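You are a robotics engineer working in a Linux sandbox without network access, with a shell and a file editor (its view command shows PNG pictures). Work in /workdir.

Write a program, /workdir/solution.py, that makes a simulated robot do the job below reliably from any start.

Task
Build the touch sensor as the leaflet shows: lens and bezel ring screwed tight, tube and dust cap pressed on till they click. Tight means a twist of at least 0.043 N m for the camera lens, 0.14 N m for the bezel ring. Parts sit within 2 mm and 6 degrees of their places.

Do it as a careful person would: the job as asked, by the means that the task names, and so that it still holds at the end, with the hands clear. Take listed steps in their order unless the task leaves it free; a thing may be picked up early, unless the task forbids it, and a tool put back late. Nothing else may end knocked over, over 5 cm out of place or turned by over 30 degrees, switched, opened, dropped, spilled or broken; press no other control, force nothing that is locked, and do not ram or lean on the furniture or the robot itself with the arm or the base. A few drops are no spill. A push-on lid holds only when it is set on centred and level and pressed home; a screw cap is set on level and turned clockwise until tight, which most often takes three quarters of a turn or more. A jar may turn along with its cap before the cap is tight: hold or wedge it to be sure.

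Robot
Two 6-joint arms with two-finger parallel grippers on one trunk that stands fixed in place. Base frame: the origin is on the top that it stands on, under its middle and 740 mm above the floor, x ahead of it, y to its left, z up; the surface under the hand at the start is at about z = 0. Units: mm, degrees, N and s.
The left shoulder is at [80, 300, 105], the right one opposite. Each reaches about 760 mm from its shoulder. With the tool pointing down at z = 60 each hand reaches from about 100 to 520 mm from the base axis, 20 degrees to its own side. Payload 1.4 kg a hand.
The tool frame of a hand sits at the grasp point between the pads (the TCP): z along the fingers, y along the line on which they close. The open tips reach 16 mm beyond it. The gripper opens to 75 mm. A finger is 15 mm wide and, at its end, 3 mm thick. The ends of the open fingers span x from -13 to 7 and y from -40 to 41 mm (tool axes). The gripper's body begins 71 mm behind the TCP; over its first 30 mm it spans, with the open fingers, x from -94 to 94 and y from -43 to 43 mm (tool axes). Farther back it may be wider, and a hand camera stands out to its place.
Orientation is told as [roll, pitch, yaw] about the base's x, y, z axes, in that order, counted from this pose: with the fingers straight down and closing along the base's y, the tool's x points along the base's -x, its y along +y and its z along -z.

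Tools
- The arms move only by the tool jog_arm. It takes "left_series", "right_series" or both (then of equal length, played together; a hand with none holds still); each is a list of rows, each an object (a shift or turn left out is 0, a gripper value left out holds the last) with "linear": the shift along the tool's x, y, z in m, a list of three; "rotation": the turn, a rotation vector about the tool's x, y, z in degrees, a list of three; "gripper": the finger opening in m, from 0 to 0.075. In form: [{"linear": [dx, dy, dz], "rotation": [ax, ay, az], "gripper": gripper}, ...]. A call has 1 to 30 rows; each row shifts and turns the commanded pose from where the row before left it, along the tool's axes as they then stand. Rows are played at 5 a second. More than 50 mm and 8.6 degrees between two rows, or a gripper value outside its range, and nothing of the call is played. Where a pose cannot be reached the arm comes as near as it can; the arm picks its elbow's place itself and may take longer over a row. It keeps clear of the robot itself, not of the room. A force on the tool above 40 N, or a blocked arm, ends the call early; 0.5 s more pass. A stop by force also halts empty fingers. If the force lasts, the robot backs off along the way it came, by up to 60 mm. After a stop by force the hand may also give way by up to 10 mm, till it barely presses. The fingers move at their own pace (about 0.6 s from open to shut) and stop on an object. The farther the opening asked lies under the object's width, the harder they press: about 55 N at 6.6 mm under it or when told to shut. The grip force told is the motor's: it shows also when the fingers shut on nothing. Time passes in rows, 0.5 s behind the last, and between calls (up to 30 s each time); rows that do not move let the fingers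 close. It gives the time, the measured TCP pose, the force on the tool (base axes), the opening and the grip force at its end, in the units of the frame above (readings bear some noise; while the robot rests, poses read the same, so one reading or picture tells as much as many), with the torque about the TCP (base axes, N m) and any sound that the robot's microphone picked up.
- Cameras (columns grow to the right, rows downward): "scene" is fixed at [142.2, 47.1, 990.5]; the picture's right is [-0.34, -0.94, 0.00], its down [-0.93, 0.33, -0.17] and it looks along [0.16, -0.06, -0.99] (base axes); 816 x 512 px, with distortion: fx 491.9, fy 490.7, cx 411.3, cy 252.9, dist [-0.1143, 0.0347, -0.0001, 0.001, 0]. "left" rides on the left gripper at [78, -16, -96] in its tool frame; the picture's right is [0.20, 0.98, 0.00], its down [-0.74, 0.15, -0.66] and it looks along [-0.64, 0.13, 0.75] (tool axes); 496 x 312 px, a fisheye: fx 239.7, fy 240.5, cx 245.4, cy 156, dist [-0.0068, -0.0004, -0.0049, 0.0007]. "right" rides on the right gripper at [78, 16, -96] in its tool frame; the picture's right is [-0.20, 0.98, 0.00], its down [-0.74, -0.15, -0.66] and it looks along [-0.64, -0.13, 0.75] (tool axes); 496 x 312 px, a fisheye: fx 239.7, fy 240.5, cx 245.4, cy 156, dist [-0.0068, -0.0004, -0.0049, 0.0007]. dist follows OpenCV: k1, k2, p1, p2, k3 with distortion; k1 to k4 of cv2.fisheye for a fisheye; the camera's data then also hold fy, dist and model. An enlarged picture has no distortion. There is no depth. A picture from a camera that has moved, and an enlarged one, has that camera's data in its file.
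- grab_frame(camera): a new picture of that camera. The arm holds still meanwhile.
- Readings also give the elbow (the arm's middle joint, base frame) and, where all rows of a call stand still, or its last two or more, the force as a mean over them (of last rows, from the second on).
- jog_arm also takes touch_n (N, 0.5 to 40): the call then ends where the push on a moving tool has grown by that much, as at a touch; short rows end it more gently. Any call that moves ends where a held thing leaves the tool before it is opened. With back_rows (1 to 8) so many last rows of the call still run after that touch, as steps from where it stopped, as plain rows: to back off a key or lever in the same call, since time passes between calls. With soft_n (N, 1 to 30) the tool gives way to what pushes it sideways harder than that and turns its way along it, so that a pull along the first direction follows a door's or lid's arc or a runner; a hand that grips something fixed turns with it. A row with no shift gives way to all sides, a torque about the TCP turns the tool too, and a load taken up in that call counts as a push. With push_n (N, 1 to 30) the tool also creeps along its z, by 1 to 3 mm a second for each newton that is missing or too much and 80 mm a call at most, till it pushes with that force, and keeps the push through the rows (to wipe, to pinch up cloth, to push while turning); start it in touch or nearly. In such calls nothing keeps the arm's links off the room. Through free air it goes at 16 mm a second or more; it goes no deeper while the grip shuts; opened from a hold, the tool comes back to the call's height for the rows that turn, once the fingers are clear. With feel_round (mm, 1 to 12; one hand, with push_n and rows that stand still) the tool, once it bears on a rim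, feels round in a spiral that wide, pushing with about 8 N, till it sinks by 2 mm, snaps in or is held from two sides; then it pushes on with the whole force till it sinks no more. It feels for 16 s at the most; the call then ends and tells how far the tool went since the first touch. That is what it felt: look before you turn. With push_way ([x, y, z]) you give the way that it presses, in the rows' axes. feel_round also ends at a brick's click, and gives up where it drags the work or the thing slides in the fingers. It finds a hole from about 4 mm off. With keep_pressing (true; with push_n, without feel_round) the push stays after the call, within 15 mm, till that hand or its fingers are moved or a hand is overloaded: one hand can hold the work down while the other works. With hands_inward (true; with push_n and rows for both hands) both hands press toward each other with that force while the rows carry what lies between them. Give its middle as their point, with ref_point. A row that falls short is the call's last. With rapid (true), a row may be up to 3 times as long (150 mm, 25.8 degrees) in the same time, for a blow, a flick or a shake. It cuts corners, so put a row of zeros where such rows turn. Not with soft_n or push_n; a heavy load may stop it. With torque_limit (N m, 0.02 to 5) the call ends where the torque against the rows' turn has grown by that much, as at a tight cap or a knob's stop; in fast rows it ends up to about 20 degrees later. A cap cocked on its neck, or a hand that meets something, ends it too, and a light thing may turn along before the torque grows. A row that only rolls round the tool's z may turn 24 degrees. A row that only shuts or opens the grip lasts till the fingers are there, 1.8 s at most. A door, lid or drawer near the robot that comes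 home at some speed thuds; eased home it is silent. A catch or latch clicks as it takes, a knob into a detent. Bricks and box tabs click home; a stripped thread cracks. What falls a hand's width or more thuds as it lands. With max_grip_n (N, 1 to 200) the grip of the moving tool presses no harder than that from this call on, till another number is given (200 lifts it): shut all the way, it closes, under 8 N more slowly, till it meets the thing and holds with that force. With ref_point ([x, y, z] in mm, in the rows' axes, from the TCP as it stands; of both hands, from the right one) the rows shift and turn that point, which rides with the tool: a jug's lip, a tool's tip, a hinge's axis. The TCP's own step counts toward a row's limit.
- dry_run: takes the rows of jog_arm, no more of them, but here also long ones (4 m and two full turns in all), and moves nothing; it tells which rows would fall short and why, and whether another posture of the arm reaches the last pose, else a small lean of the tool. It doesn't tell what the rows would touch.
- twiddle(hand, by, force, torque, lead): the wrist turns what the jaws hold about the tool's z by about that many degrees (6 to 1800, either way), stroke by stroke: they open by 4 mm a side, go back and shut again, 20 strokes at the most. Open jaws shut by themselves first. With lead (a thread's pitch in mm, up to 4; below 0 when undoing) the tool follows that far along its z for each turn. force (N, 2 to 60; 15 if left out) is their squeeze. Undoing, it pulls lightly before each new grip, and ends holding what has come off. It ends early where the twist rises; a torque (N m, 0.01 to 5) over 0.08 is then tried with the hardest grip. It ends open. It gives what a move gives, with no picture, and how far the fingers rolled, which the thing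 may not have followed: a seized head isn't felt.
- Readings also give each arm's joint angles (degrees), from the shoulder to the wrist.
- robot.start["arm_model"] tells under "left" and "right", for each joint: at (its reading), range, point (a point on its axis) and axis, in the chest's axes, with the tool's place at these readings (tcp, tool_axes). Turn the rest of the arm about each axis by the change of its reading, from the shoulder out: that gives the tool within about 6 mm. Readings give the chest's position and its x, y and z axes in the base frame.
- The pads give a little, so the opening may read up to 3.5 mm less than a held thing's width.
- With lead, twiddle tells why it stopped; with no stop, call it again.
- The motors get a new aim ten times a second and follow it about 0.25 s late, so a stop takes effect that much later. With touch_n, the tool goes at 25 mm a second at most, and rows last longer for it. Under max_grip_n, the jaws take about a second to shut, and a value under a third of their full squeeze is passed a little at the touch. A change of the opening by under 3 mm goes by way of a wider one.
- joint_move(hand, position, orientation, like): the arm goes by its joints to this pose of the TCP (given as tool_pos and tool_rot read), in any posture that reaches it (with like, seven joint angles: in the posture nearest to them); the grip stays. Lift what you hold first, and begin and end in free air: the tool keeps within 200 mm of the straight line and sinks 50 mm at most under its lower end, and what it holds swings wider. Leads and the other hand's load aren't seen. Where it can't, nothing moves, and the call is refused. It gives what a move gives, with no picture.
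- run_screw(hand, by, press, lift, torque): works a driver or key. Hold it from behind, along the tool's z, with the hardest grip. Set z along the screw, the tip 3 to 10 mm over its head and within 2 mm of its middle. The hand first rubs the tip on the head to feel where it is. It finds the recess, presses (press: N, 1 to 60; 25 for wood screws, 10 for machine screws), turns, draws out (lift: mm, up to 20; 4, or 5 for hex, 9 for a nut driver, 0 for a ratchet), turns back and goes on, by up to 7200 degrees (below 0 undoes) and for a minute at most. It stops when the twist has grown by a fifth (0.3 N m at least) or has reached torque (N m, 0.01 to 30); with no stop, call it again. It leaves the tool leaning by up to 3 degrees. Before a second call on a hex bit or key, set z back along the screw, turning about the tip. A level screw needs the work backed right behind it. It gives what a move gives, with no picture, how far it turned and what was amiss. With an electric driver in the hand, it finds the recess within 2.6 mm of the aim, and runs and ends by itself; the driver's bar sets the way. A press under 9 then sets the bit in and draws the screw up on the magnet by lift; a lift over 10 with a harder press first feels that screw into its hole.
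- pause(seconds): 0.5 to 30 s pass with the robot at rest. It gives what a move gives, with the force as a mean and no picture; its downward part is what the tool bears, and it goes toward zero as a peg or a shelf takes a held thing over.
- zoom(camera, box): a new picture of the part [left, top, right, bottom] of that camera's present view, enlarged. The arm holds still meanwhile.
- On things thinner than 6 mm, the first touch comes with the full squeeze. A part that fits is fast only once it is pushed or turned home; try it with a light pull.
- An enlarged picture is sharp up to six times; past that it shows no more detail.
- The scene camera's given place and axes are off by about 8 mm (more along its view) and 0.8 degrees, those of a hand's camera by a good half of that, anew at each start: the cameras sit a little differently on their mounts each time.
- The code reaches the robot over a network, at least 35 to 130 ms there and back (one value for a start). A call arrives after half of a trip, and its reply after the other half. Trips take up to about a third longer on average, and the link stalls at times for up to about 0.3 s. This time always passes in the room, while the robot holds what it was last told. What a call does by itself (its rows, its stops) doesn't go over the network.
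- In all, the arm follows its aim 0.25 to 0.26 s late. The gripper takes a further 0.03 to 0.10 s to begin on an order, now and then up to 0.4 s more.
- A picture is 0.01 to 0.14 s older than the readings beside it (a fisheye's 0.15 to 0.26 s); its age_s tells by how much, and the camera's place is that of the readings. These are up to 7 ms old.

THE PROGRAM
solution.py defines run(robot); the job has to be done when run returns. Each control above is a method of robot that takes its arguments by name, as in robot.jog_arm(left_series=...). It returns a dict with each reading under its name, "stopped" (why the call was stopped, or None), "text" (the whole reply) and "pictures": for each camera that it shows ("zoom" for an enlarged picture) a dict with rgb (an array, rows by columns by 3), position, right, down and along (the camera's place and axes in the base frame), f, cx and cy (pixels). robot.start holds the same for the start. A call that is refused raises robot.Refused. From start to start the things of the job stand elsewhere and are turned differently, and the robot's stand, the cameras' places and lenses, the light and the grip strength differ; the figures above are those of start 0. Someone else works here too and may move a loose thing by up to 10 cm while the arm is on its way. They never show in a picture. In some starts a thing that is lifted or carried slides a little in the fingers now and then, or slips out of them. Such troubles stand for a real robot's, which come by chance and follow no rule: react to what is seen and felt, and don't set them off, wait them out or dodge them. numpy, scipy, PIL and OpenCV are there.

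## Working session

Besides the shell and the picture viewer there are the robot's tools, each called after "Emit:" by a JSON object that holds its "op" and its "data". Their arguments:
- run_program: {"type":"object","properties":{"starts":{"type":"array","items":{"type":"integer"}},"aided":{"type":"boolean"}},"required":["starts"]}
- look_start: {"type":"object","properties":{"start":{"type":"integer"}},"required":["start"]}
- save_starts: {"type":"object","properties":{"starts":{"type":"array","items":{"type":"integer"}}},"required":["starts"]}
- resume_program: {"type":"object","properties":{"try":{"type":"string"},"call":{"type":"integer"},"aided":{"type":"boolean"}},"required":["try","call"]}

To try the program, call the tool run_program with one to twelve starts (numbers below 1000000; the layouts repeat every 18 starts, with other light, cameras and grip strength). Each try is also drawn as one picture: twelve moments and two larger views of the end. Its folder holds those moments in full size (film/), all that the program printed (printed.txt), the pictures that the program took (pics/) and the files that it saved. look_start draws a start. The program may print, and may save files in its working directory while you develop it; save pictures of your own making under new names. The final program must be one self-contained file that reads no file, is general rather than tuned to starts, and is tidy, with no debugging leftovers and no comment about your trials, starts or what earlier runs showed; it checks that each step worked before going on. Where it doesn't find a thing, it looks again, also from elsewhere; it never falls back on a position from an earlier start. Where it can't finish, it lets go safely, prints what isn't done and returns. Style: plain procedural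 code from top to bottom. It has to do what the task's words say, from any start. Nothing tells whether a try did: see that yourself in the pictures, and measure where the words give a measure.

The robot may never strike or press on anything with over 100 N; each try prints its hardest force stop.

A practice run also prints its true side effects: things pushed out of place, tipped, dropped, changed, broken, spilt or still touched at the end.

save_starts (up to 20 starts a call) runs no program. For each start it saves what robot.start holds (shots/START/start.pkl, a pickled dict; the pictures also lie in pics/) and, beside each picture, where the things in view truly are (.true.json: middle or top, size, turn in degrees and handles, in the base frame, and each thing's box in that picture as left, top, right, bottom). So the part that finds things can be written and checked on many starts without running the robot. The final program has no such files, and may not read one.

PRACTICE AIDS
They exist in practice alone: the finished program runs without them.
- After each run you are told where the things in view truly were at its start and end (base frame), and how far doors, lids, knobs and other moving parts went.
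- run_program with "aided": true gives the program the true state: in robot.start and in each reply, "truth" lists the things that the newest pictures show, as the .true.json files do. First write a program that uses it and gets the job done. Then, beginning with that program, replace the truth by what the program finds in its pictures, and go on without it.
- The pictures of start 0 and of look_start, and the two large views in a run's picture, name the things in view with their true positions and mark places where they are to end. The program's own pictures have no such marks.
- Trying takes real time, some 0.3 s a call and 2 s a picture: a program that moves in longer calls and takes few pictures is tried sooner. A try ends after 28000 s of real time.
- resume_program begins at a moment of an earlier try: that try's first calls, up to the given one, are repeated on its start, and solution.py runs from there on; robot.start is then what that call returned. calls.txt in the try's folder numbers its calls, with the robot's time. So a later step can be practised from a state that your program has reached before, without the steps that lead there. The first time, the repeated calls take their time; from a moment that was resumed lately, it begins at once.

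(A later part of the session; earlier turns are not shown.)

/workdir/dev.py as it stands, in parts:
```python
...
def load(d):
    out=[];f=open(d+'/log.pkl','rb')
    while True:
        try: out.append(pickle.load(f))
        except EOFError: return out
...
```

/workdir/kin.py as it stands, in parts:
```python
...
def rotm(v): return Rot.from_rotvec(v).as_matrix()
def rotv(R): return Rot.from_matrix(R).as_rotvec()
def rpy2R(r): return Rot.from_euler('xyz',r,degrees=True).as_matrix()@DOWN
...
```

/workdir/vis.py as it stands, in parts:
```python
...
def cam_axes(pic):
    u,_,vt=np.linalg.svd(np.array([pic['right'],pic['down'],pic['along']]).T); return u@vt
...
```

View /workdir/pics/m.png

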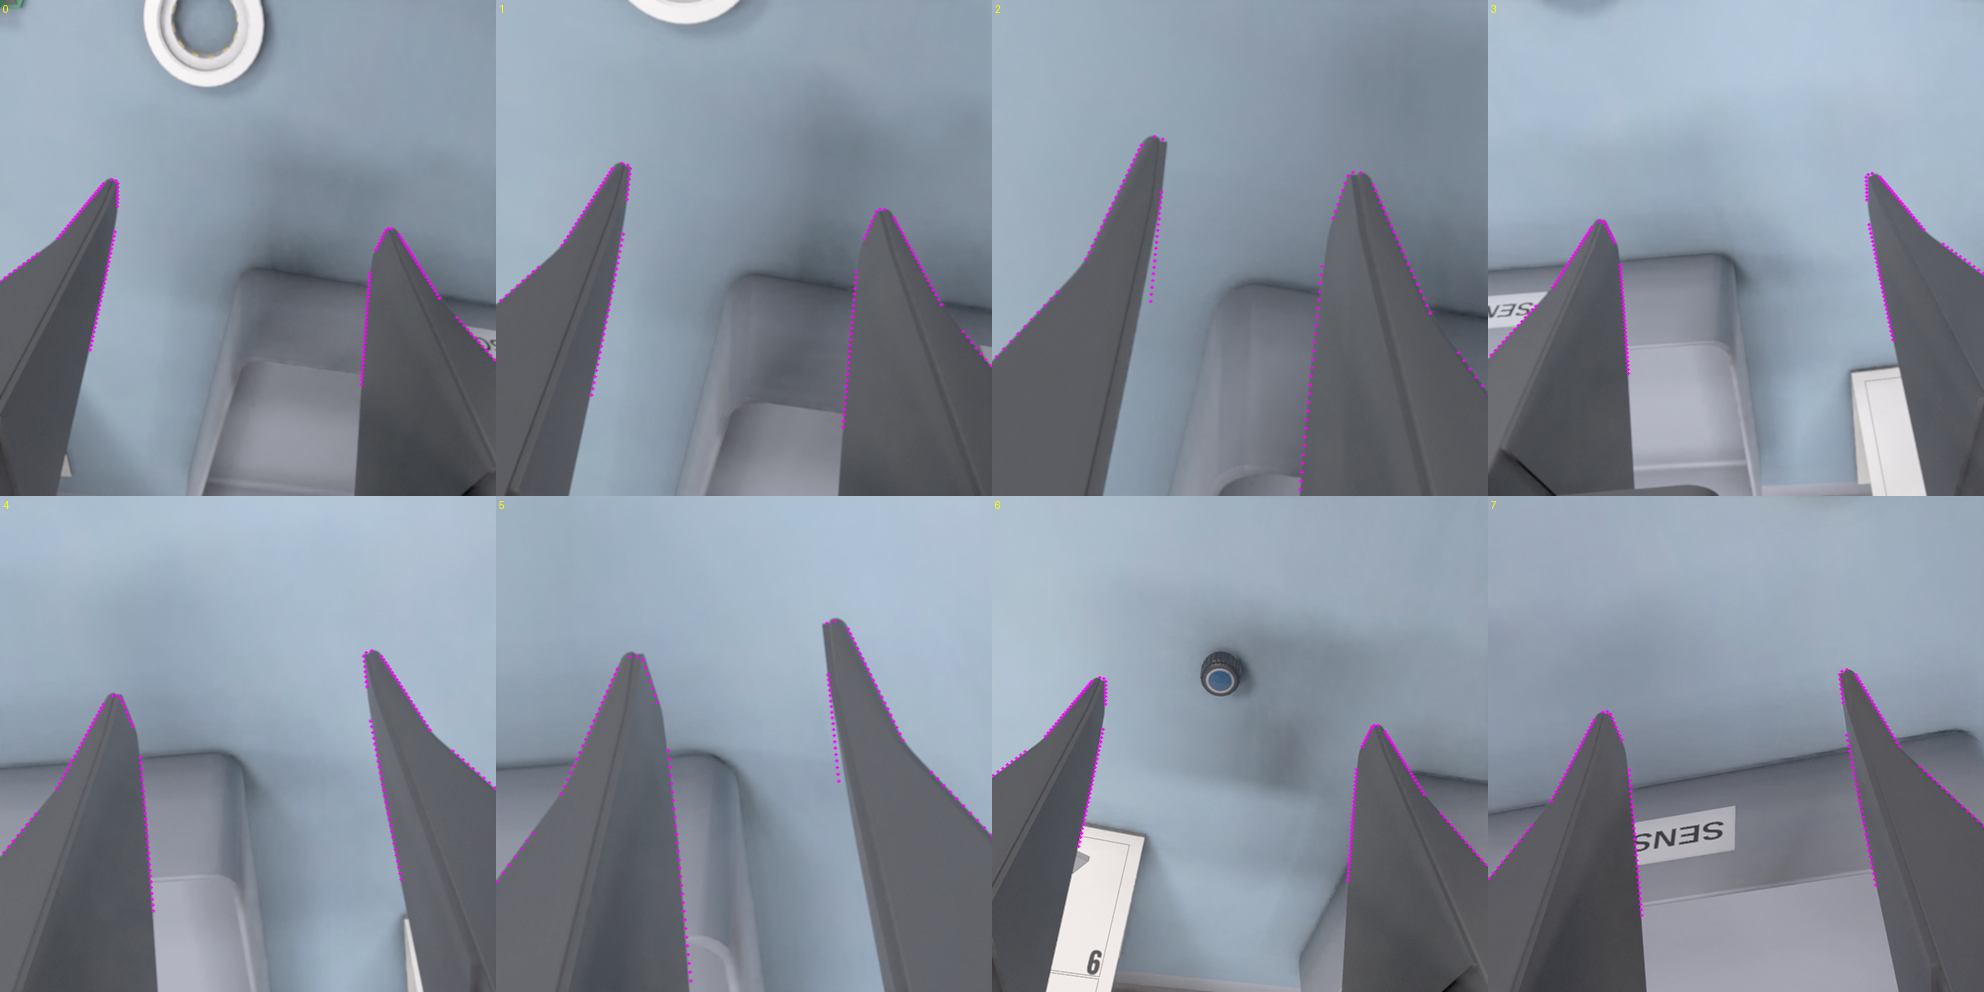

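```bash
cd /workdir; cat > t11.py <<'E'
from t7 import *
from scipy.optimize import least_squares
D,out=pickle.load(open('foot2.pkl','rb'))
MP={'left':np.array([79.06,-15.83,-97.33]),'right':np.array([78.27,16.6,-95.58])}
MC={'left':np.array([[0.2028, 0.9792, 0.0009], [-0.7385, 0.1535, -0.6566], [-0.6431, 0.1325, 0.7543]]).T,'right':np.array([[-0.203, 0.9792, 0.0008], [-0.7385, -0.1525, -0.6568], [-0.643, -0.1339, 0.7541]]).T}
OFF={(6,'left'):[2.47,-.2,-4.16],(6,'right'):[-3.4,-2.89,3.78],(9,'left'):[.8,-2.46,3.13],(9,'right'):[6.22,1.25,-6.21],(16,'left'):[1.16,5.79,-1.25],(16,'right'):[4.79,-1.91,-2.94]}
for (s,h),off in OFF.items():
    L=load(f'runs/006_start{s}');st=L[0][2];p=np.array(st[h+'_tool_pos']);R=rpy2R(st[h+'_tool_rot']);pic=st['pictures'][h]
    mp=R.T@(pic['position']-p);mc=R.T@cam_axes(pic)
    obs=[]
    for cnt in range(27,32):
        o=out[s,h,cnt];v=o['v'];C=cam_axes(v);R=C@mc.T;p=v['position']-R@mp
        q=ik(o['m'],p,R)[0];obs.append((q,C.T@(o['c']-v['position']),C.T@o['R'],o))
    def res(x,full=False):
        r=[]
        for q,c,Rr,o in obs:
            p,R=fk(o['m'],q+x[:6]);C=R@rotm(np.radians(x[9:12]))@mc
            r+=list(p+R@(MP[h]-off+x[6:9])+C@c-o['c0'])+list(np.degrees(rotv(C@Rr@o['R0'].T))*2)
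        return np.array(r).reshape(-1,6) if full else np.r_[r,x[:6]*.1,x[6:9]*.5,x[9:12]*1.5]
    x=least_squares(res,np.zeros(12)).x;print(s,h,mp,x);print(res(x,True)/[1,1,1,2,2,2])
E
python3 t11.py
```

```text
6 left [ 79.99 -16.21 -97.53] [ 0.38  1.35 -0.69  0.36  1.48 -2.28  4.32 -0.16 -0.28  0.57 -0.42 -0.08]
[[-0.49 -1.21  0.84 -0.4  -0.65 -0.27]
 [ 0.41 -0.25 -1.37 -0.67  0.19  0.13]
 [ 0.22  0.78 -0.14  0.2   0.33  0.31]
 [ 1.71  0.29 -0.8  -0.23 -0.27  0.25]
 [-2.07  0.75  1.36  0.8   0.6  -0.41]]
6 right [ 78.22  16.83 -95.38] [-1.87  1.07 -0.51  2.05  0.68  0.46  2.48  1.55 -0.22  0.14 -0.15 -0.28]
[[ 1.47  0.03  0.59  0.44 -0.04 -0.45]
 [-0.84 -0.4  -1.22  0.11  0.17  0.31]
 [-1.18  0.69  0.26  0.21 -0.31  0.02]
 [-0.18  1.01  1.07 -0.21  0.05  0.54]
 [ 0.4  -1.8  -0.8  -0.07  0.19 -0.54]]
9 left [ 78.99 -15.98 -97.21] [ 1.6   0.23 -0.34 -0.41  2.89  0.99  3.63  0.81 -0.29  0.41 -0.52 -0.29]
[[-0.82 -1.33 -1.71  0.32 -0.01 -0.29]
 [ 1.02  1.01 -1.03 -0.09 -0.92  0.22]
 [ 0.31  0.17  1.14  0.03  0.21  0.18]
 [ 1.14  0.38  0.58 -0.26 -0.27  0.19]
 [-1.72 -0.13  0.92  0.33  0.35 -0.33]]
9 right [ 78.08  16.47 -95.76] [-1.52  1.66 -0.53  2.56  2.08 -0.03  4.15  1.65 -1.04 -0.   -1.35 -0.25]
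[[ 2.24 -0.28  0.08  0.68 -0.24 -0.35]
 [-1.53 -0.35 -1.01  0.25  0.42  0.07]
 [-0.85  0.11  0.77  0.07 -0.24  0.31]
 [-0.85  1.72  0.55  0.03 -0.47  0.26]
 [ 0.43 -1.9  -0.69 -0.12  0.27 -0.43]]
16 left [ 80.13 -15.51 -97.36] [-1.38  2.5  -2.19  2.95  0.66 -3.94  4.72 -0.42 -0.12  0.14 -0.14 -0.08]
[[-0.4  -1.96  1.   -0.34 -0.28 -1.35]
 [ 0.03  0.92  0.29 -0.05  0.27  0.41]
 [ 0.38  1.1  -0.38 -0.21  0.18  0.49]
 [ 1.51  0.47 -0.   -0.41 -0.08  0.58]
 [-2.   -0.06 -0.97  0.64 -0.03 -0.05]]
16 right [ 78.    16.5  -95.43] [-0.76  0.83  0.28  0.72  0.73 -2.75  3.52  1.39 -0.39  0.05 -1.22 -0.2 ]
[[ 1.31 -0.41  0.15  0.56  0.77 -0.5 ]
 [-1.26 -0.32 -1.48  0.14  0.26  0.41]
 [-1.41  0.73  0.13  0.74 -0.5   0.12]
 [-0.03  0.63  2.43 -0.91 -0.46  0.04]
 [ 0.99 -1.19 -1.34  0.35  0.15 -0.17]]
```

```bash
cd /workdir && ls -la && cat kin.py && cat dev.py
```

```text
total 162664
drwxr-xr-x  7 agent agent      4096 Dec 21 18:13 .
drwxr-xr-x 22 root  root       4096 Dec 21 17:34 ..
drwxr-xr-x  2 agent agent      4096 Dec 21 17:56 __pycache__
-rw-r--r--  1 agent agent      1825 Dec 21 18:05 ba.py
-rw-r--r--  1 agent agent      2976 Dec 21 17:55 dev.py
-rw-r--r--  1 agent agent      6312 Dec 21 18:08 foot.pkl
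-rw-r--r--  1 agent agent 151669441 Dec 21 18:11 foot2.pkl
-rw-r--r--  1 agent agent      1642 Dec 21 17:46 kin.py
-rw-r--r--  1 agent agent      1018 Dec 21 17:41 lay.py
-rw-r--r--  1 agent agent       842 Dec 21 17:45 mont.py
-rw-r--r--  1 agent agent      2066 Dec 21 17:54 p4.pkl
drwxr-xr-x  2 agent agent      4096 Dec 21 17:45 pics
-rw-r--r--  1 agent agent       777 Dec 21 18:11 plot.py
drwxr-xr-x 11 agent agent      4096 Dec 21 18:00 runs
drwxr-xr-x 20 agent agent      4096 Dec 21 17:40 shots
-rw-r--r--  1 agent agent      1155 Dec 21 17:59 solution.py
drwxr-xr-x  3 agent agent      4096 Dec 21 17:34 start0
-rw-r--r--  1 agent agent      1219 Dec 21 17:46 t1.py
-rw-r--r--  1 agent agent      2619 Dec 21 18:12 t10.py
-rw-r--r--  1 agent agent      1396 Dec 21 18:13 t11.py
-rw-r--r--  1 agent agent       591 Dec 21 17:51 t2.py
-rw-r--r--  1 agent agent       516 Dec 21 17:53 t3.py
-rw-r--r--  1 agent agent      1217 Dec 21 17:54 t4.py
-rw-r--r--  1 agent agent      1371 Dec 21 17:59 t5.py
-rw-r--r--  1 agent agent       728 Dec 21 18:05 t6.py
-rw-r--r--  1 agent agent      1853 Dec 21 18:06 t7.py
-rw-r--r--  1 agent agent      1479 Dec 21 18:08 t8.py
-rw-r--r--  1 agent agent      1230 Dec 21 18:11 t9.py
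-rw-r--r--  1 agent agent      5436 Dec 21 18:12 vis.py
-rw-r--r--  1 agent agent  14769827 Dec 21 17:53 z4.pkl
import numpy as np
from scipy.spatial.transform import Rotation as Rot
DOWN=np.diag([-1.0,1.0,-1.0])
J=[0,1,3,4,5,6]
def rotm(v): return Rot.from_rotvec(v).as_matrix()
def rotv(R): return Rot.from_matrix(R).as_rotvec()
def rpy2R(r): return Rot.from_euler('xyz',r,degrees=True).as_matrix()@DOWN
def R2rpy(R): return Rot.from_matrix(R@DOWN).as_euler('xyz',degrees=True)
def chain(start,h):
    m=start['arm_model'][h]; c=np.array(start['chest position'])
    ax=np.array(m['axis'])[J]; ax/=np.linalg.norm(ax,axis=1)[:,None]
    u,_,vt=np.linalg.svd(np.array(m['tool_axes']).T)
    return dict(at=np.array(m['at'])[J],rng=np.array(m['range'])[J],pt=np.array(m['point'])[J]+c,ax=ax,tcp=np.array(m['tcp'])+c,R=u@vt)
def fk(m,q,jac=False):
    R=np.eye(3);t=np.zeros(3);A=[];P=[]
    for i in range(6):
        A.append(R@m['ax'][i]);P.append(R@m['pt'][i]+t)
        r=rotm(m['ax'][i]*np.radians(q[i]-m['at'][i]))
        t=t+R@(m['pt'][i]-r@m['pt'][i]);R=R@r
    p=R@m['tcp']+t
    if jac:
        A=np.array(A);P=np.array(P)
        return p,R@m['R'],np.vstack([np.cross(A,p-P).T,A.T])*np.pi/180,P
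    return p,R@m['R']
def ik(m,p,R,q=None):
    if q is None:
        b=m['pt'][0]; az=np.degrees(np.arctan2(p[1]-b[1],p[0]-b[0]))
        yaw=R2rpy(R)[2]
        q=np.array([az*m['ax'][0][2],25,80,75,90,((yaw-az+180)%360-180)*np.sign(m['ax'][5][2])])
    q=np.array(q,float)
    for it in range(40):
        p0,R0,Jm,_=fk(m,q,True)
        e=np.r_[p-p0,rotv(R@R0.T)*200];Jm[3:]*=200
        if np.abs(e).max()<1e-3: break
        d=np.linalg.solve(Jm.T@Jm+1e-3*np.eye(6),Jm.T@e)
        q+=d*min(1,20/np.abs(d).max())
    return q,np.abs(e).max()
import pickle, numpy as np, time
from kin import *
class Rec:
    def __init__(s,robot):
        s.r=robot; s.start=robot.start; s.Refused=robot.Refused; s.log=[]; s.note=None
        s.f=open('log.pkl','wb'); pickle.dump(('start',{},robot.start,None),s.f)
    def __getattr__(s,n):
        def call(**k):
            r=getattr(s.r,n)(**k)
            pickle.dump((n,k,r,s.note),s.f); s.f.flush()
            return r
        return call
def load(d):
    out=[];f=open(d+'/log.pkl','rb')
    while True:
        try: out.append(pickle.load(f))
        except EOFError: return out
S={}
def init(robot):
    S['r']=robot;S['last']=robot.start
    for h in ('left','right'): S[h]=dict(m=chain(robot.start,h))
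def meas(h):
    r=S['last'];return np.array(r[h+'_tool_pos']),rpy2R(r[h+'_tool_rot'])
def jm(h,p,rpy):
    S[h]['cmd']=(np.array(p,float),rpy2R(rpy)); S['r'].note=(h,S[h]['cmd'])
    S['last']=S['r'].joint_move(hand=h,position=[float(x) for x in p],orientation=[float(x) for x in rpy])
def move(h,p,R,step=30,grip=None,extra=0,**k):
    p0,R0=S[h]['cmd'];p=np.array(p,float)
    w=rotv(R0.T@R);n=int(max(1,np.ceil(np.linalg.norm(p-p0)/step),np.ceil(np.degrees(np.linalg.norm(w))/8)))
    rows=[]
    for i in range(n):
        Ri=R0@rotm(w*i/n)
        rows.append({'linear':(Ri.T@(p-p0)/n/1000).tolist(),'rotation':(np.degrees(w)/n).tolist()})
        if grip is not None: rows[-1]['gripper']=grip/1000
    rows+=[{'linear':[0,0,0]}]*extra
    S[h]['cmd']=(p,R);S['r'].note=(h,(p,R))
    for i in range(0,len(rows),30):
        S['last']=S['r'].jog_arm(**{h+'_series':rows[i:i+30]},**k)
        if S['last']['stopped']: print('STOPPED',S['last']['stopped']);break
    return S['last']
def truth(name,r=None):
    for t in (r or S['r'].start)['truth']:
        if t['name']==name: return t
def show(h,tag=''):
    r=S['last'];print(tag,r['t'],r[h+'_tool_pos'],r[h+'_tool_rot'],'F',r[h+'_wrist_force'],'T',r[h+'_torque'],'w',r[h+'_grip_width'],r[h+'_gripper_force'],r['stopped'],[l for l in r['text'].split('\n') if not l.startswith(('left','right','chest','t:'))])
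def radial(h,p):
    b=S[h]['m']['pt'][0];return np.degrees(np.arctan2(p[1]-b[1],p[0]-b[0]))
def zoomat(h,u,v,half):
    return S['r'].zoom(camera=h,box=[int(u-half),int(v-half),int(u+half),int(v+half)])
def campose(h):
    pm,Rm=meas(h);sg=1 if h=='left' else -1
    C=Rm@np.array([[.2*sg,.98,0],[-.74,.15*sg,-.66],[-.64,.13*sg,.75]]).T
    return pm+Rm@np.array([78,-16*sg,-96]),C
def zoomto(h,c,rad):
    cam,C=campose(h);x=C.T@(np.array(c)-cam);th=np.arccos(x[2]/np.linalg.norm(x));uv=np.array([245.4,156])+240*th*x[:2]/np.linalg.norm(x[:2])
    half=min(240*rad/np.linalg.norm(x),uv[1],312-uv[1])
    return zoomat(h,uv[0],uv[1],half)['pictures']['zoom']
def grip(h,w,rows=1,**k):
    S['r'].note=(h,S[h]['cmd'])
    S['last']=S['r'].jog_arm(**{h+'_series':[{'gripper':w/1000}]*rows},**k)
def moveq(h,q,**k):
    return move(h,*fk(S[h]['m'],q),**k)
def cmdq(h): return ik(S[h]['m'],*S[h]['cmd'])[0]
```

```bash
cd /workdir && cat vis.py && cat ba.py && cat t7.py && cat t10.py && cat solution.py
```

```text
import numpy as np, cv2
from kin import rotm, rotv
def cam_axes(pic):
    u,_,vt=np.linalg.svd(np.array([pic['right'],pic['down'],pic['along']]).T); return u@vt
def prep(pic,sigma=1.0):
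    g=np.log(pic['rgb'].astype(np.float32)+12)
    mean=g.mean(2,keepdims=True);g=mean+2*(g-mean)
    g=cv2.GaussianBlur(g,(0,0),sigma)
    gx,gy=cv2.Sobel(g,cv2.CV_32F,1,0,ksize=3)*(sigma/8),cv2.Sobel(g,cv2.CV_32F,0,1,ksize=3)*(sigma/8)
    return dict(pic,C=cam_axes(pic),G=np.dstack([(gx*gx).mean(2),(2*gx*gy).mean(2),(gy*gy).mean(2)]))
def project(v,P):
    X=(P-v['position'])@v['C']
    return np.stack([v['f']*X[...,0]/X[...,2]+v['cx'],v['f']*X[...,1]/X[...,2]+v['cy']],-1)
def sample(img,uv):
    sh=uv.shape[:-1]; n=int(np.prod(sh)); w=1024; pad=(-n)%w
    m=np.concatenate([uv.reshape(-1,2),np.zeros((pad,2))]).astype(np.float32).reshape(-1,w,2)
    o=cv2.remap(img,m,None,cv2.INTER_LINEAR,borderMode=cv2.BORDER_CONSTANT)
    return o.reshape((-1,)+img.shape[2:])[:n].reshape(sh+img.shape[2:])
def strength(v,uv,n):
    G=sample(v['G'],uv)
    return np.sqrt(np.maximum(0,G[...,0]*n[...,0]**2+G[...,1]*(n[...,0]*n[...,1])+G[...,2]*n[...,1]**2))
def circle(r,z,n=90,c=(0,0)):
    a=np.arange(n)*2*np.pi/n
    return np.c_[c[0]+r*np.cos(a),c[1]+r*np.sin(a),np.full(n,z)],np.c_[-np.sin(a),np.cos(a),np.zeros(n)]
def normals(v,P,T):
    uv=project(v,P);d=project(v,P+0.05*T)-uv
    d/=np.linalg.norm(d,axis=-1,keepdims=True)+1e-12
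    return uv,np.stack([d[...,1],-d[...,0]],-1)

def outline(shape,eye,gap=1.2):
    """points and tangents of a shape's edges in its own frame, eye in that frame"""
    P,T,I=[],[],[]
    k=0
    for r,z,*c in shape.get('rings',()):
        p,t=circle(r,z,max(12,int(2*np.pi*r/gap)),c or (0,0));P.append(p);T.append(t);I.append(np.full(len(p),k));k+=1
    lines=[np.array(l,float) for l in shape.get('lines',())]
    for r,z0,z1,*c in shape.get('walls',()):
        c=np.array(c or (0,0),float);d=eye[:2]-c;L=np.hypot(*d)
        for s in (1,-1):
            a=np.arctan2(d[1],d[0])+s*np.arccos(min(1,r/max(L,1e-6)))
            xy=c+r*np.array([np.cos(a),np.sin(a)])
            lines.append(np.array([[*xy,z0],[*xy,z1]]))
    for a,b in lines:
        L=np.linalg.norm(b-a);n=max(2,int(L/gap));s=(np.arange(n)+.5)/n
        P.append(a+s[:,None]*(b-a));T.append(np.tile((b-a)/L,(n,1)));I.append(np.full(n,k));k+=1
    return np.vstack(P),np.vstack(T),np.concatenate(I)
def inside(shape,X,m=0.0):
    hit=np.zeros(X.shape[:-1],bool)
    for r0,r1,z0,z1,*c in shape.get('tubes',()):
        c=c or (0,0);r=np.hypot(X[...,0]-c[0],X[...,1]-c[1])
        hit|=(r>(r0-m if r0 else -1))&(r<r1+m)&(X[...,2]>z0-m)&(X[...,2]<z1+m)
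    for hx,hy,z0,z1 in shape.get('boxes',()):
        hit|=(np.abs(X[...,0])<hx+m)&(np.abs(X[...,1])<hy+m)&(X[...,2]>z0-m)&(X[...,2]<z1+m)
    return hit
STEPS=np.r_[np.arange(0.7,12,0.7),np.arange(12,90,1.5)]
def seen(v,shape,c,R,others=(),gap=1.2):
    eye=R.T@(v['position']-c)
    P,T,I=outline(shape,eye,gap)
    d=eye-P;d/=np.linalg.norm(d,axis=1)[:,None]
    X=P[:,None]+STEPS[:,None]*d[:,None]
    ok=~inside(shape,X,-0.2).any(1)
    for s2,c2,R2 in others:
        ok&=~inside(s2,(X@R.T+c-c2)@R2,0.8).any(1)
    return P[ok],T[ok],I[ok]
def sat(s,s0=0.03): return s/(s+s0)
def score(v,P,T,c,R):
    uv,n=normals(v,P@R.T+c,T@R.T)
    return sat(strength(v,uv,n)).mean(-1)
def match(v,W,Tw,reach):
    uv,n=normals(v,W,Tw)
    o=np.arange(-reach-1,reach+1.01,1.0)
    s=strength(v,uv[:,None]+o[:,None]*n[:,None],n[:,None])
    pk=(s[:,1:-1]>=s[:,:-2])&(s[:,1:-1]>s[:,2:])
    val=np.where(pk,np.sqrt(s[:,1:-1])*np.exp(-0.5*(o[1:-1]/(0.7*reach))**2),0)
    j=val.argmax(1)+1;i=np.arange(len(j))
    a,b,c=s[i,j-1],s[i,j],s[i,j+1]
    off=o[j]+0.5*(a-c)/np.minimum(a-2*b+c,-1e-9)
    h,w=v['G'].shape[:2]
    good=(val.max(1)>0)&(uv[:,0]>3)&(uv[:,0]<w-4)&(uv[:,1]>3)&(uv[:,1]<h-4)
    return uv,n,np.where(good,off,0),np.where(good,sat(b)**2,0)
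def jac(v,W,n,c):
    X=(W-v['position'])@v['C']
    g=v['f']/X[:,2:]*np.c_[n,-(n*X[:,:2]).sum(1)/X[:,2]]@v['C'].T
    return np.c_[g,np.cross(W-c,g)]
def refine(v,shape,c,R,reaches=(12,8,8,5,5,3,3,2,2),prior=(10,10,10,5,5,5),others=()):
    c0,R0=c.copy(),R.copy();lam=1/np.r_[prior[:3],np.radians(prior[3:])]**2
    for k,reach in enumerate(reaches):
        if k%4==0: P,T,I=seen(v,shape,c,R,others)
        W=P@R.T+c
        uv,n,off,w=match(v,W,T@R.T,reach);Jm=jac(v,W,n,c)
        e0=np.r_[c-c0,rotv(R@R0.T)];d=np.zeros(6)
        for _ in range(4):
            ww=w/(1+((off-Jm@d)/(0.25*reach))**2)**2/(reach)**2
            d=np.linalg.solve(Jm.T@(Jm*ww[:,None])+np.diag(lam),Jm.T@(ww*off)-lam*e0)
        c=c+d[:3];R=rotm(d[3:])@R
    return c,R,score(v,P,T,c,R)
def draw(v,shape,c,R,others=(),scale=2,gamma=.6):
    im=cv2.resize((255*(v['rgb']/255.)**gamma).astype(np.uint8),None,fx=scale,fy=scale,interpolation=cv2.INTER_CUBIC)
    P,T,I=seen(v,shape,c,R,others)
    for u in (project(v,P@R.T+c)+.5)*scale-.5:
        cv2.circle(im,tuple(int(round(x*16)) for x in u),16,(255,0,255),-1,cv2.LINE_AA,4)
    return im
def coarse(v,shape,c,R,span=24,step=2,zs=(-8,-4,0,4,8)):
    P,T,I=seen(v,shape,c,R,gap=2.5)
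    g=np.arange(-span,span+.1,step);best=[]
    los=(c-v['position']);los/=-los[2]
    for z in zs:
        D=np.stack(np.meshgrid(g,g,[0]),-1).reshape(-1,1,3)-los*z
        n=normals(v,P@R.T+c,T@R.T)[1]
        s=sat(strength(v,project(v,P@R.T+c+D),n)).mean(-1);k=s.argmax();best.append((s[k],c+D[k,0]))
    return best
from vis import *
def bundle(views,poses,make,dims,free,reaches=(6,4,3,2,2,2),others=None,prior=(10,10,10,5,5,5),sig=1.0):
    dims=dict(dims);d0=dict(dims)
    for reach in reaches:
        n=len(free);H=np.eye(n)/sig**2;b=-np.array([dims[k]-d0[k] for k in free])/sig**2;keep=[]
        for i,(v,(c,R)) in enumerate(zip(views,poses)):
            sh=make(dims,i);ot=others[i] if others else ()
            c,R,s=refine(v,sh,c,R,(reach,reach),prior,ot);poses[i]=(c,R)
            eye=R.T@(v['position']-c)
            P,T,I=outline(sh,eye);Ps,_,_=seen(v,sh,c,R,ot)
            ok=np.array([tuple(p) in set_ for set_ in [set(map(tuple,Ps))] for p in P])
            D=[]
            for k in free:
                for e in (1e-4,-1e-4):
                    P2=outline(make(dict(dims,**{k:dims[k]+e}),i),eye)[0]
                    if len(P2)==len(P):break
                D.append(((P2-P)/e)[ok]@R.T)
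            W=P[ok]@R.T+c;uv,nn,off,w=match(v,W,T[ok]@R.T,reach);Jm=jac(v,W,nn,c)
            Jd=np.stack([(Jm[:,:3]*d).sum(1) for d in D],1)
            ww=w/(1+(off/(0.3*reach))**2)**2/reach**2
            A=Jm.T@(Jm*ww[:,None])+np.diag(1/np.r_[prior[:3],np.radians(prior[3:])]**2);B=Jm.T@(Jd*ww[:,None])
            H+=Jd.T@(Jd*ww[:,None])-B.T@np.linalg.solve(A,B);b+=Jd.T@(ww*off)-B.T@np.linalg.solve(A,Jm.T@(ww*off));keep.append((A,B))
        d=np.linalg.solve(H,b)
        for k,x in zip(free,d):dims[k]+=x
        for i,(A,B) in enumerate(keep):
            x=-np.linalg.solve(A,B@d);poses[i]=(poses[i][0]+x[:3],rotm(x[3:])@poses[i][1])
    print({k:round(float(dims[k]),2) for k in free},'sd',np.sqrt(np.diag(np.linalg.inv(H))).round(2))
    return dims
def rect(hx,hy,z):
    p=[(hx,hy,z),(-hx,hy,z),(-hx,-hy,z),(hx,-hy,z)];return [(p[i],p[(i+1)%4]) for i in range(4)]
def zrot(a): return rotm([0,0,np.radians(a)])
from dev import *; from ba import *; from mont import mont
np.set_printoptions(precision=2,suppress=True,linewidth=170)
def foot(d,i=0):
    h=d['h'];b=d['b']
    return dict(lines=rect(d['hx'],d['hy'],h)+rect(d['hx'],d['hy'],0),
      rings=[(d['rb'],h),(d['rb'],d['bz']),(d['rt'],b),(d['rd'],h,d['dx'],0),(d['rs'],b,d['px'],0),(d['rs'],b,-d['px'],0),(d['rs'],d['sz'],d['px'],0),(d['rs'],d['sz'],-d['px'],0),(d['t1'],d['z1'],d['px'],0),(d['t2'],d['z2'],-d['px'],0)],
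      walls=[(d['r1'],23,28,d['px'],0),(d['r2'],23,28,-d['px'],0),(d['rs'],17,20,d['px'],0),(d['rs'],17,20,-d['px'],0)],
      boxes=[(52,42,0,h)],tubes=[(0,d['rb'],0,d['bz']),(0,d['rt'],0,b),(0,d['rs'],0,d['sz'],d['px'],0),(0,d['rs'],0,d['sz'],-d['px'],0),(0,d['r1'],0,29,d['px'],0),(0,d['r2'],0,29,-d['px'],0)])
D=dict(h=10,b=16,hx=52,hy=42,rb=21.3,bz=15,rt=20.3,rd=3.7,dx=35,rs=3.8,px=13,sz=21,t1=1.6,z1=30,t2=.8,z2=30,r1=2.5,r2=1.7)
if __name__=='__main__':
  views=[];poses=[]
  for s in (6,9,16):
    L=load(f'runs/006_start{s}')
    Z=[r for n,k,r,_ in L[1:] if n=='zoom']
    for i in (21,22,23,24,25,26,48,49,50,51,52,53):
        r=Z[i];t=[x for x in r['truth'] if x['name']=='sensor foot'][0];c=np.array(t['centre']);c[2]=0
        v=prep(r['pictures']['zoom']);vb=prep(r['pictures']['zoom'],3)
        res=[]
        for dyaw in (-3,0,3):
            R=zrot(t['yaw']+dyaw)
            for sc,cc in sorted(coarse(vb,foot(D),c,R,span=21,zs=(-6,0,6)),key=lambda x:-x[0])[:2]: res.append(refine(v,foot(D),cc,R))
        cc,R,sc=max(res,key=lambda x:x[2]);print(s,i,cc-c,np.degrees(rotv(R@zrot(-t['yaw']))),round(sc,2))
        views.append(v);poses.append((cc,R))
  D=bundle(views,poses,foot,D,[k for k in D if k not in('hx',)],reaches=(8,6,5,4,3,3,2,2))
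  pickle.dump((D,poses),open('foot.pkl','wb'))
  mont([draw(views[i],foot(D),*poses[i]) for i in (17,23)],'pics/m.png',2)
from dev import *; from ba import *; from mont import mont
np.set_printoptions(precision=2,suppress=True,linewidth=170)
views=[];W=[];HS=[]
for d,cnt in (('005_start18',3),('006_start0',3),('006_start6',3),('006_start9',3),('006_start16',3)):
    L=load('runs/'+d);seenn={}
    for n,k,r,_ in L[1:]:
        if n=='zoom':
            h=k['camera'];seenn[h]=seenn.get(h,0)+1
            if seenn[h]>cnt: continue
            p=np.array(last[h+'_tool_pos']);R=rpy2R(last[h+'_tool_rot']);z=r['pictures']['zoom']
            sg=1 if h=='left' else -1
            C=np.array([[.2*sg,.98,0],[-.74,.15*sg,-.66],[-.64,.13*sg,.75]]).T
            HS.append((d,h,R.T@(z['position']-p),R.T@cam_axes(z)))
            views.append(prep(z));W.append(round(last[h+'_grip_width']))
        else: last=r
for h in ('left','right'):
    pos=np.median([x[2] for x in HS if x[1]==h],0);C=Rot.from_matrix([x[3] for x in HS if x[1]==h]).mean().as_matrix();print(h,pos,C.T.round(4).tolist())
    for v,x in zip(views,HS):
        if x[1]==h: v['position']=pos;v['C']=C
def fing(d,i):
    w=W[i]/2;Ls=[]
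    for s in (1,-1):
        f=lambda x,y,z:np.array([x,s*(w+y),z])
        A=f(d['ax'],0,d['az']);B=f(d['bx'],d['y0'],d['az']+d['bz']);T=f(d['ax'],d['ty'],d['az']-1.5);K=f(d['kx'],d['ky'],d['az']-27);K2=f(d['k2x'],d['k2y'],d['az']-32)
        Ls+=[(T,K),(K2,f(d['mx'],d['my'],d['az']-48)),(A,f(d['ax'],2.2,d['az']+d['tz']))]
        if s*views[i]['position'][1]<w-2: Ls+=[(A,A+.85*(B-A)),(f(d['cx'],d['y1'],d['az']-3),f(d['ex'],d['y2'],d['az']-28))]
        if s*views[i]['position'][1]>w-4: Ls+=[(f(d['nx'],0,d['az']-12),f(d['ox'],0,d['az']-35))]
    return dict(lines=Ls)
D=dict(ax=5,az=15.5,bx=-5.5,bz=0,y0=0,y1=0,y2=0,ty=3,kx=7.5,ky=6,k2x=8,k2y=7.5,mx=10,my=16,tz=0.3,cx=-8,ex=-30,nx=6.3,ox=8.5)
poses=[]
for i,v in enumerate(views):
    vb=prep(v,3);vb['position']=v['position'];vb['C']=v['C']
    P,T,I=outline(fing(D,i),v['position'],2);g=np.arange(-9,9.1,.75)
    G=np.stack(np.meshgrid(g,g,g),-1).reshape(-1,1,3);n=normals(v,P,T)[1]
    s=sat(strength(vb,project(v,P+G),n)).mean(-1);poses.append(refine(v,fing(D,i),G[s.argmax(),0],np.eye(3),prior=(5,5,5,.2,.2,.2))[:2])
D=bundle(views,poses,fing,D,[k for k in D if k not in('ax','az')],reaches=(16,12,12,8,6,6,4,4,3,2,2),prior=(5,5,5,.2,.2,.2),sig=3)
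for i in range(len(views)):
    c,R,s=refine(views[i],fing(D,i),poses[i][0],np.eye(3),(8,4,3,2,2),prior=(5,5,5,.3,.3,.3));poses[i]=(c,R);print(HS[i][:2],W[i],c,np.degrees(rotv(R)),round(s,2))
print(np.mean([p[0] for p in poses],0))
mont([draw(views[i],fing(D,i),*poses[i],scale=1) for i in (6,7,8,9,10,11,12,16)],'pics/m.png',4)
import sys; sys.path.insert(0,'/workdir')
from dev import *
def run(robot):
    robot=Rec(robot); init(robot)
    c=np.array(truth('sensor foot')['centre'])
    for h in ('left','right'):
        sg=1 if h=='left' else -1
        jm(h,[330,300*sg,130],[0,0,0])
        for w in (75,50,25):
            grip(h,w,2); zoomto(h,meas(h)[0],max(30,w/2+18))
        grip(h,75)
        a=radial(h,c);u=np.array([np.cos(np.radians(a)),np.sin(np.radians(a)),0])
        r=np.linalg.norm((c-S[h]['m']['pt'][0])[:2])
        p=np.r_[c[:2],85]+u*min(20,395-r)
        jm(h,p+[0,0,10],[0,0,a]);move(h,p,rpy2R([0,0,a]),extra=4)
        q0=cmdq(h)
        for j,amp in ((0,1.5),(1,2.5),(2,2.5),(3,2),(4,2),(5,2)):
            for s in (1,.5,0,-.5,-1,-.5,0):
                q=q0.copy();q[j]+=s*amp;moveq(h,q,extra=2)
                if s in (1,0,-1): zoomto(h,c,75)
        for dy in (-90,-45,45,90,0):
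            move(h,np.r_[c[:2],70]-u*max(0,r-410),rpy2R([0,0,a+dy]),extra=3);zoomto(h,c,75)
        move(h,np.r_[c[:2],60]-u*40,rpy2R([0,-25,a]),extra=3);zoomto(h,c,40)
        move(h,np.r_[c[:2],90]-u*40,rpy2R([0,0,a]),extra=3)
        jm(h,[300,330*sg,130],[0,0,0])
```

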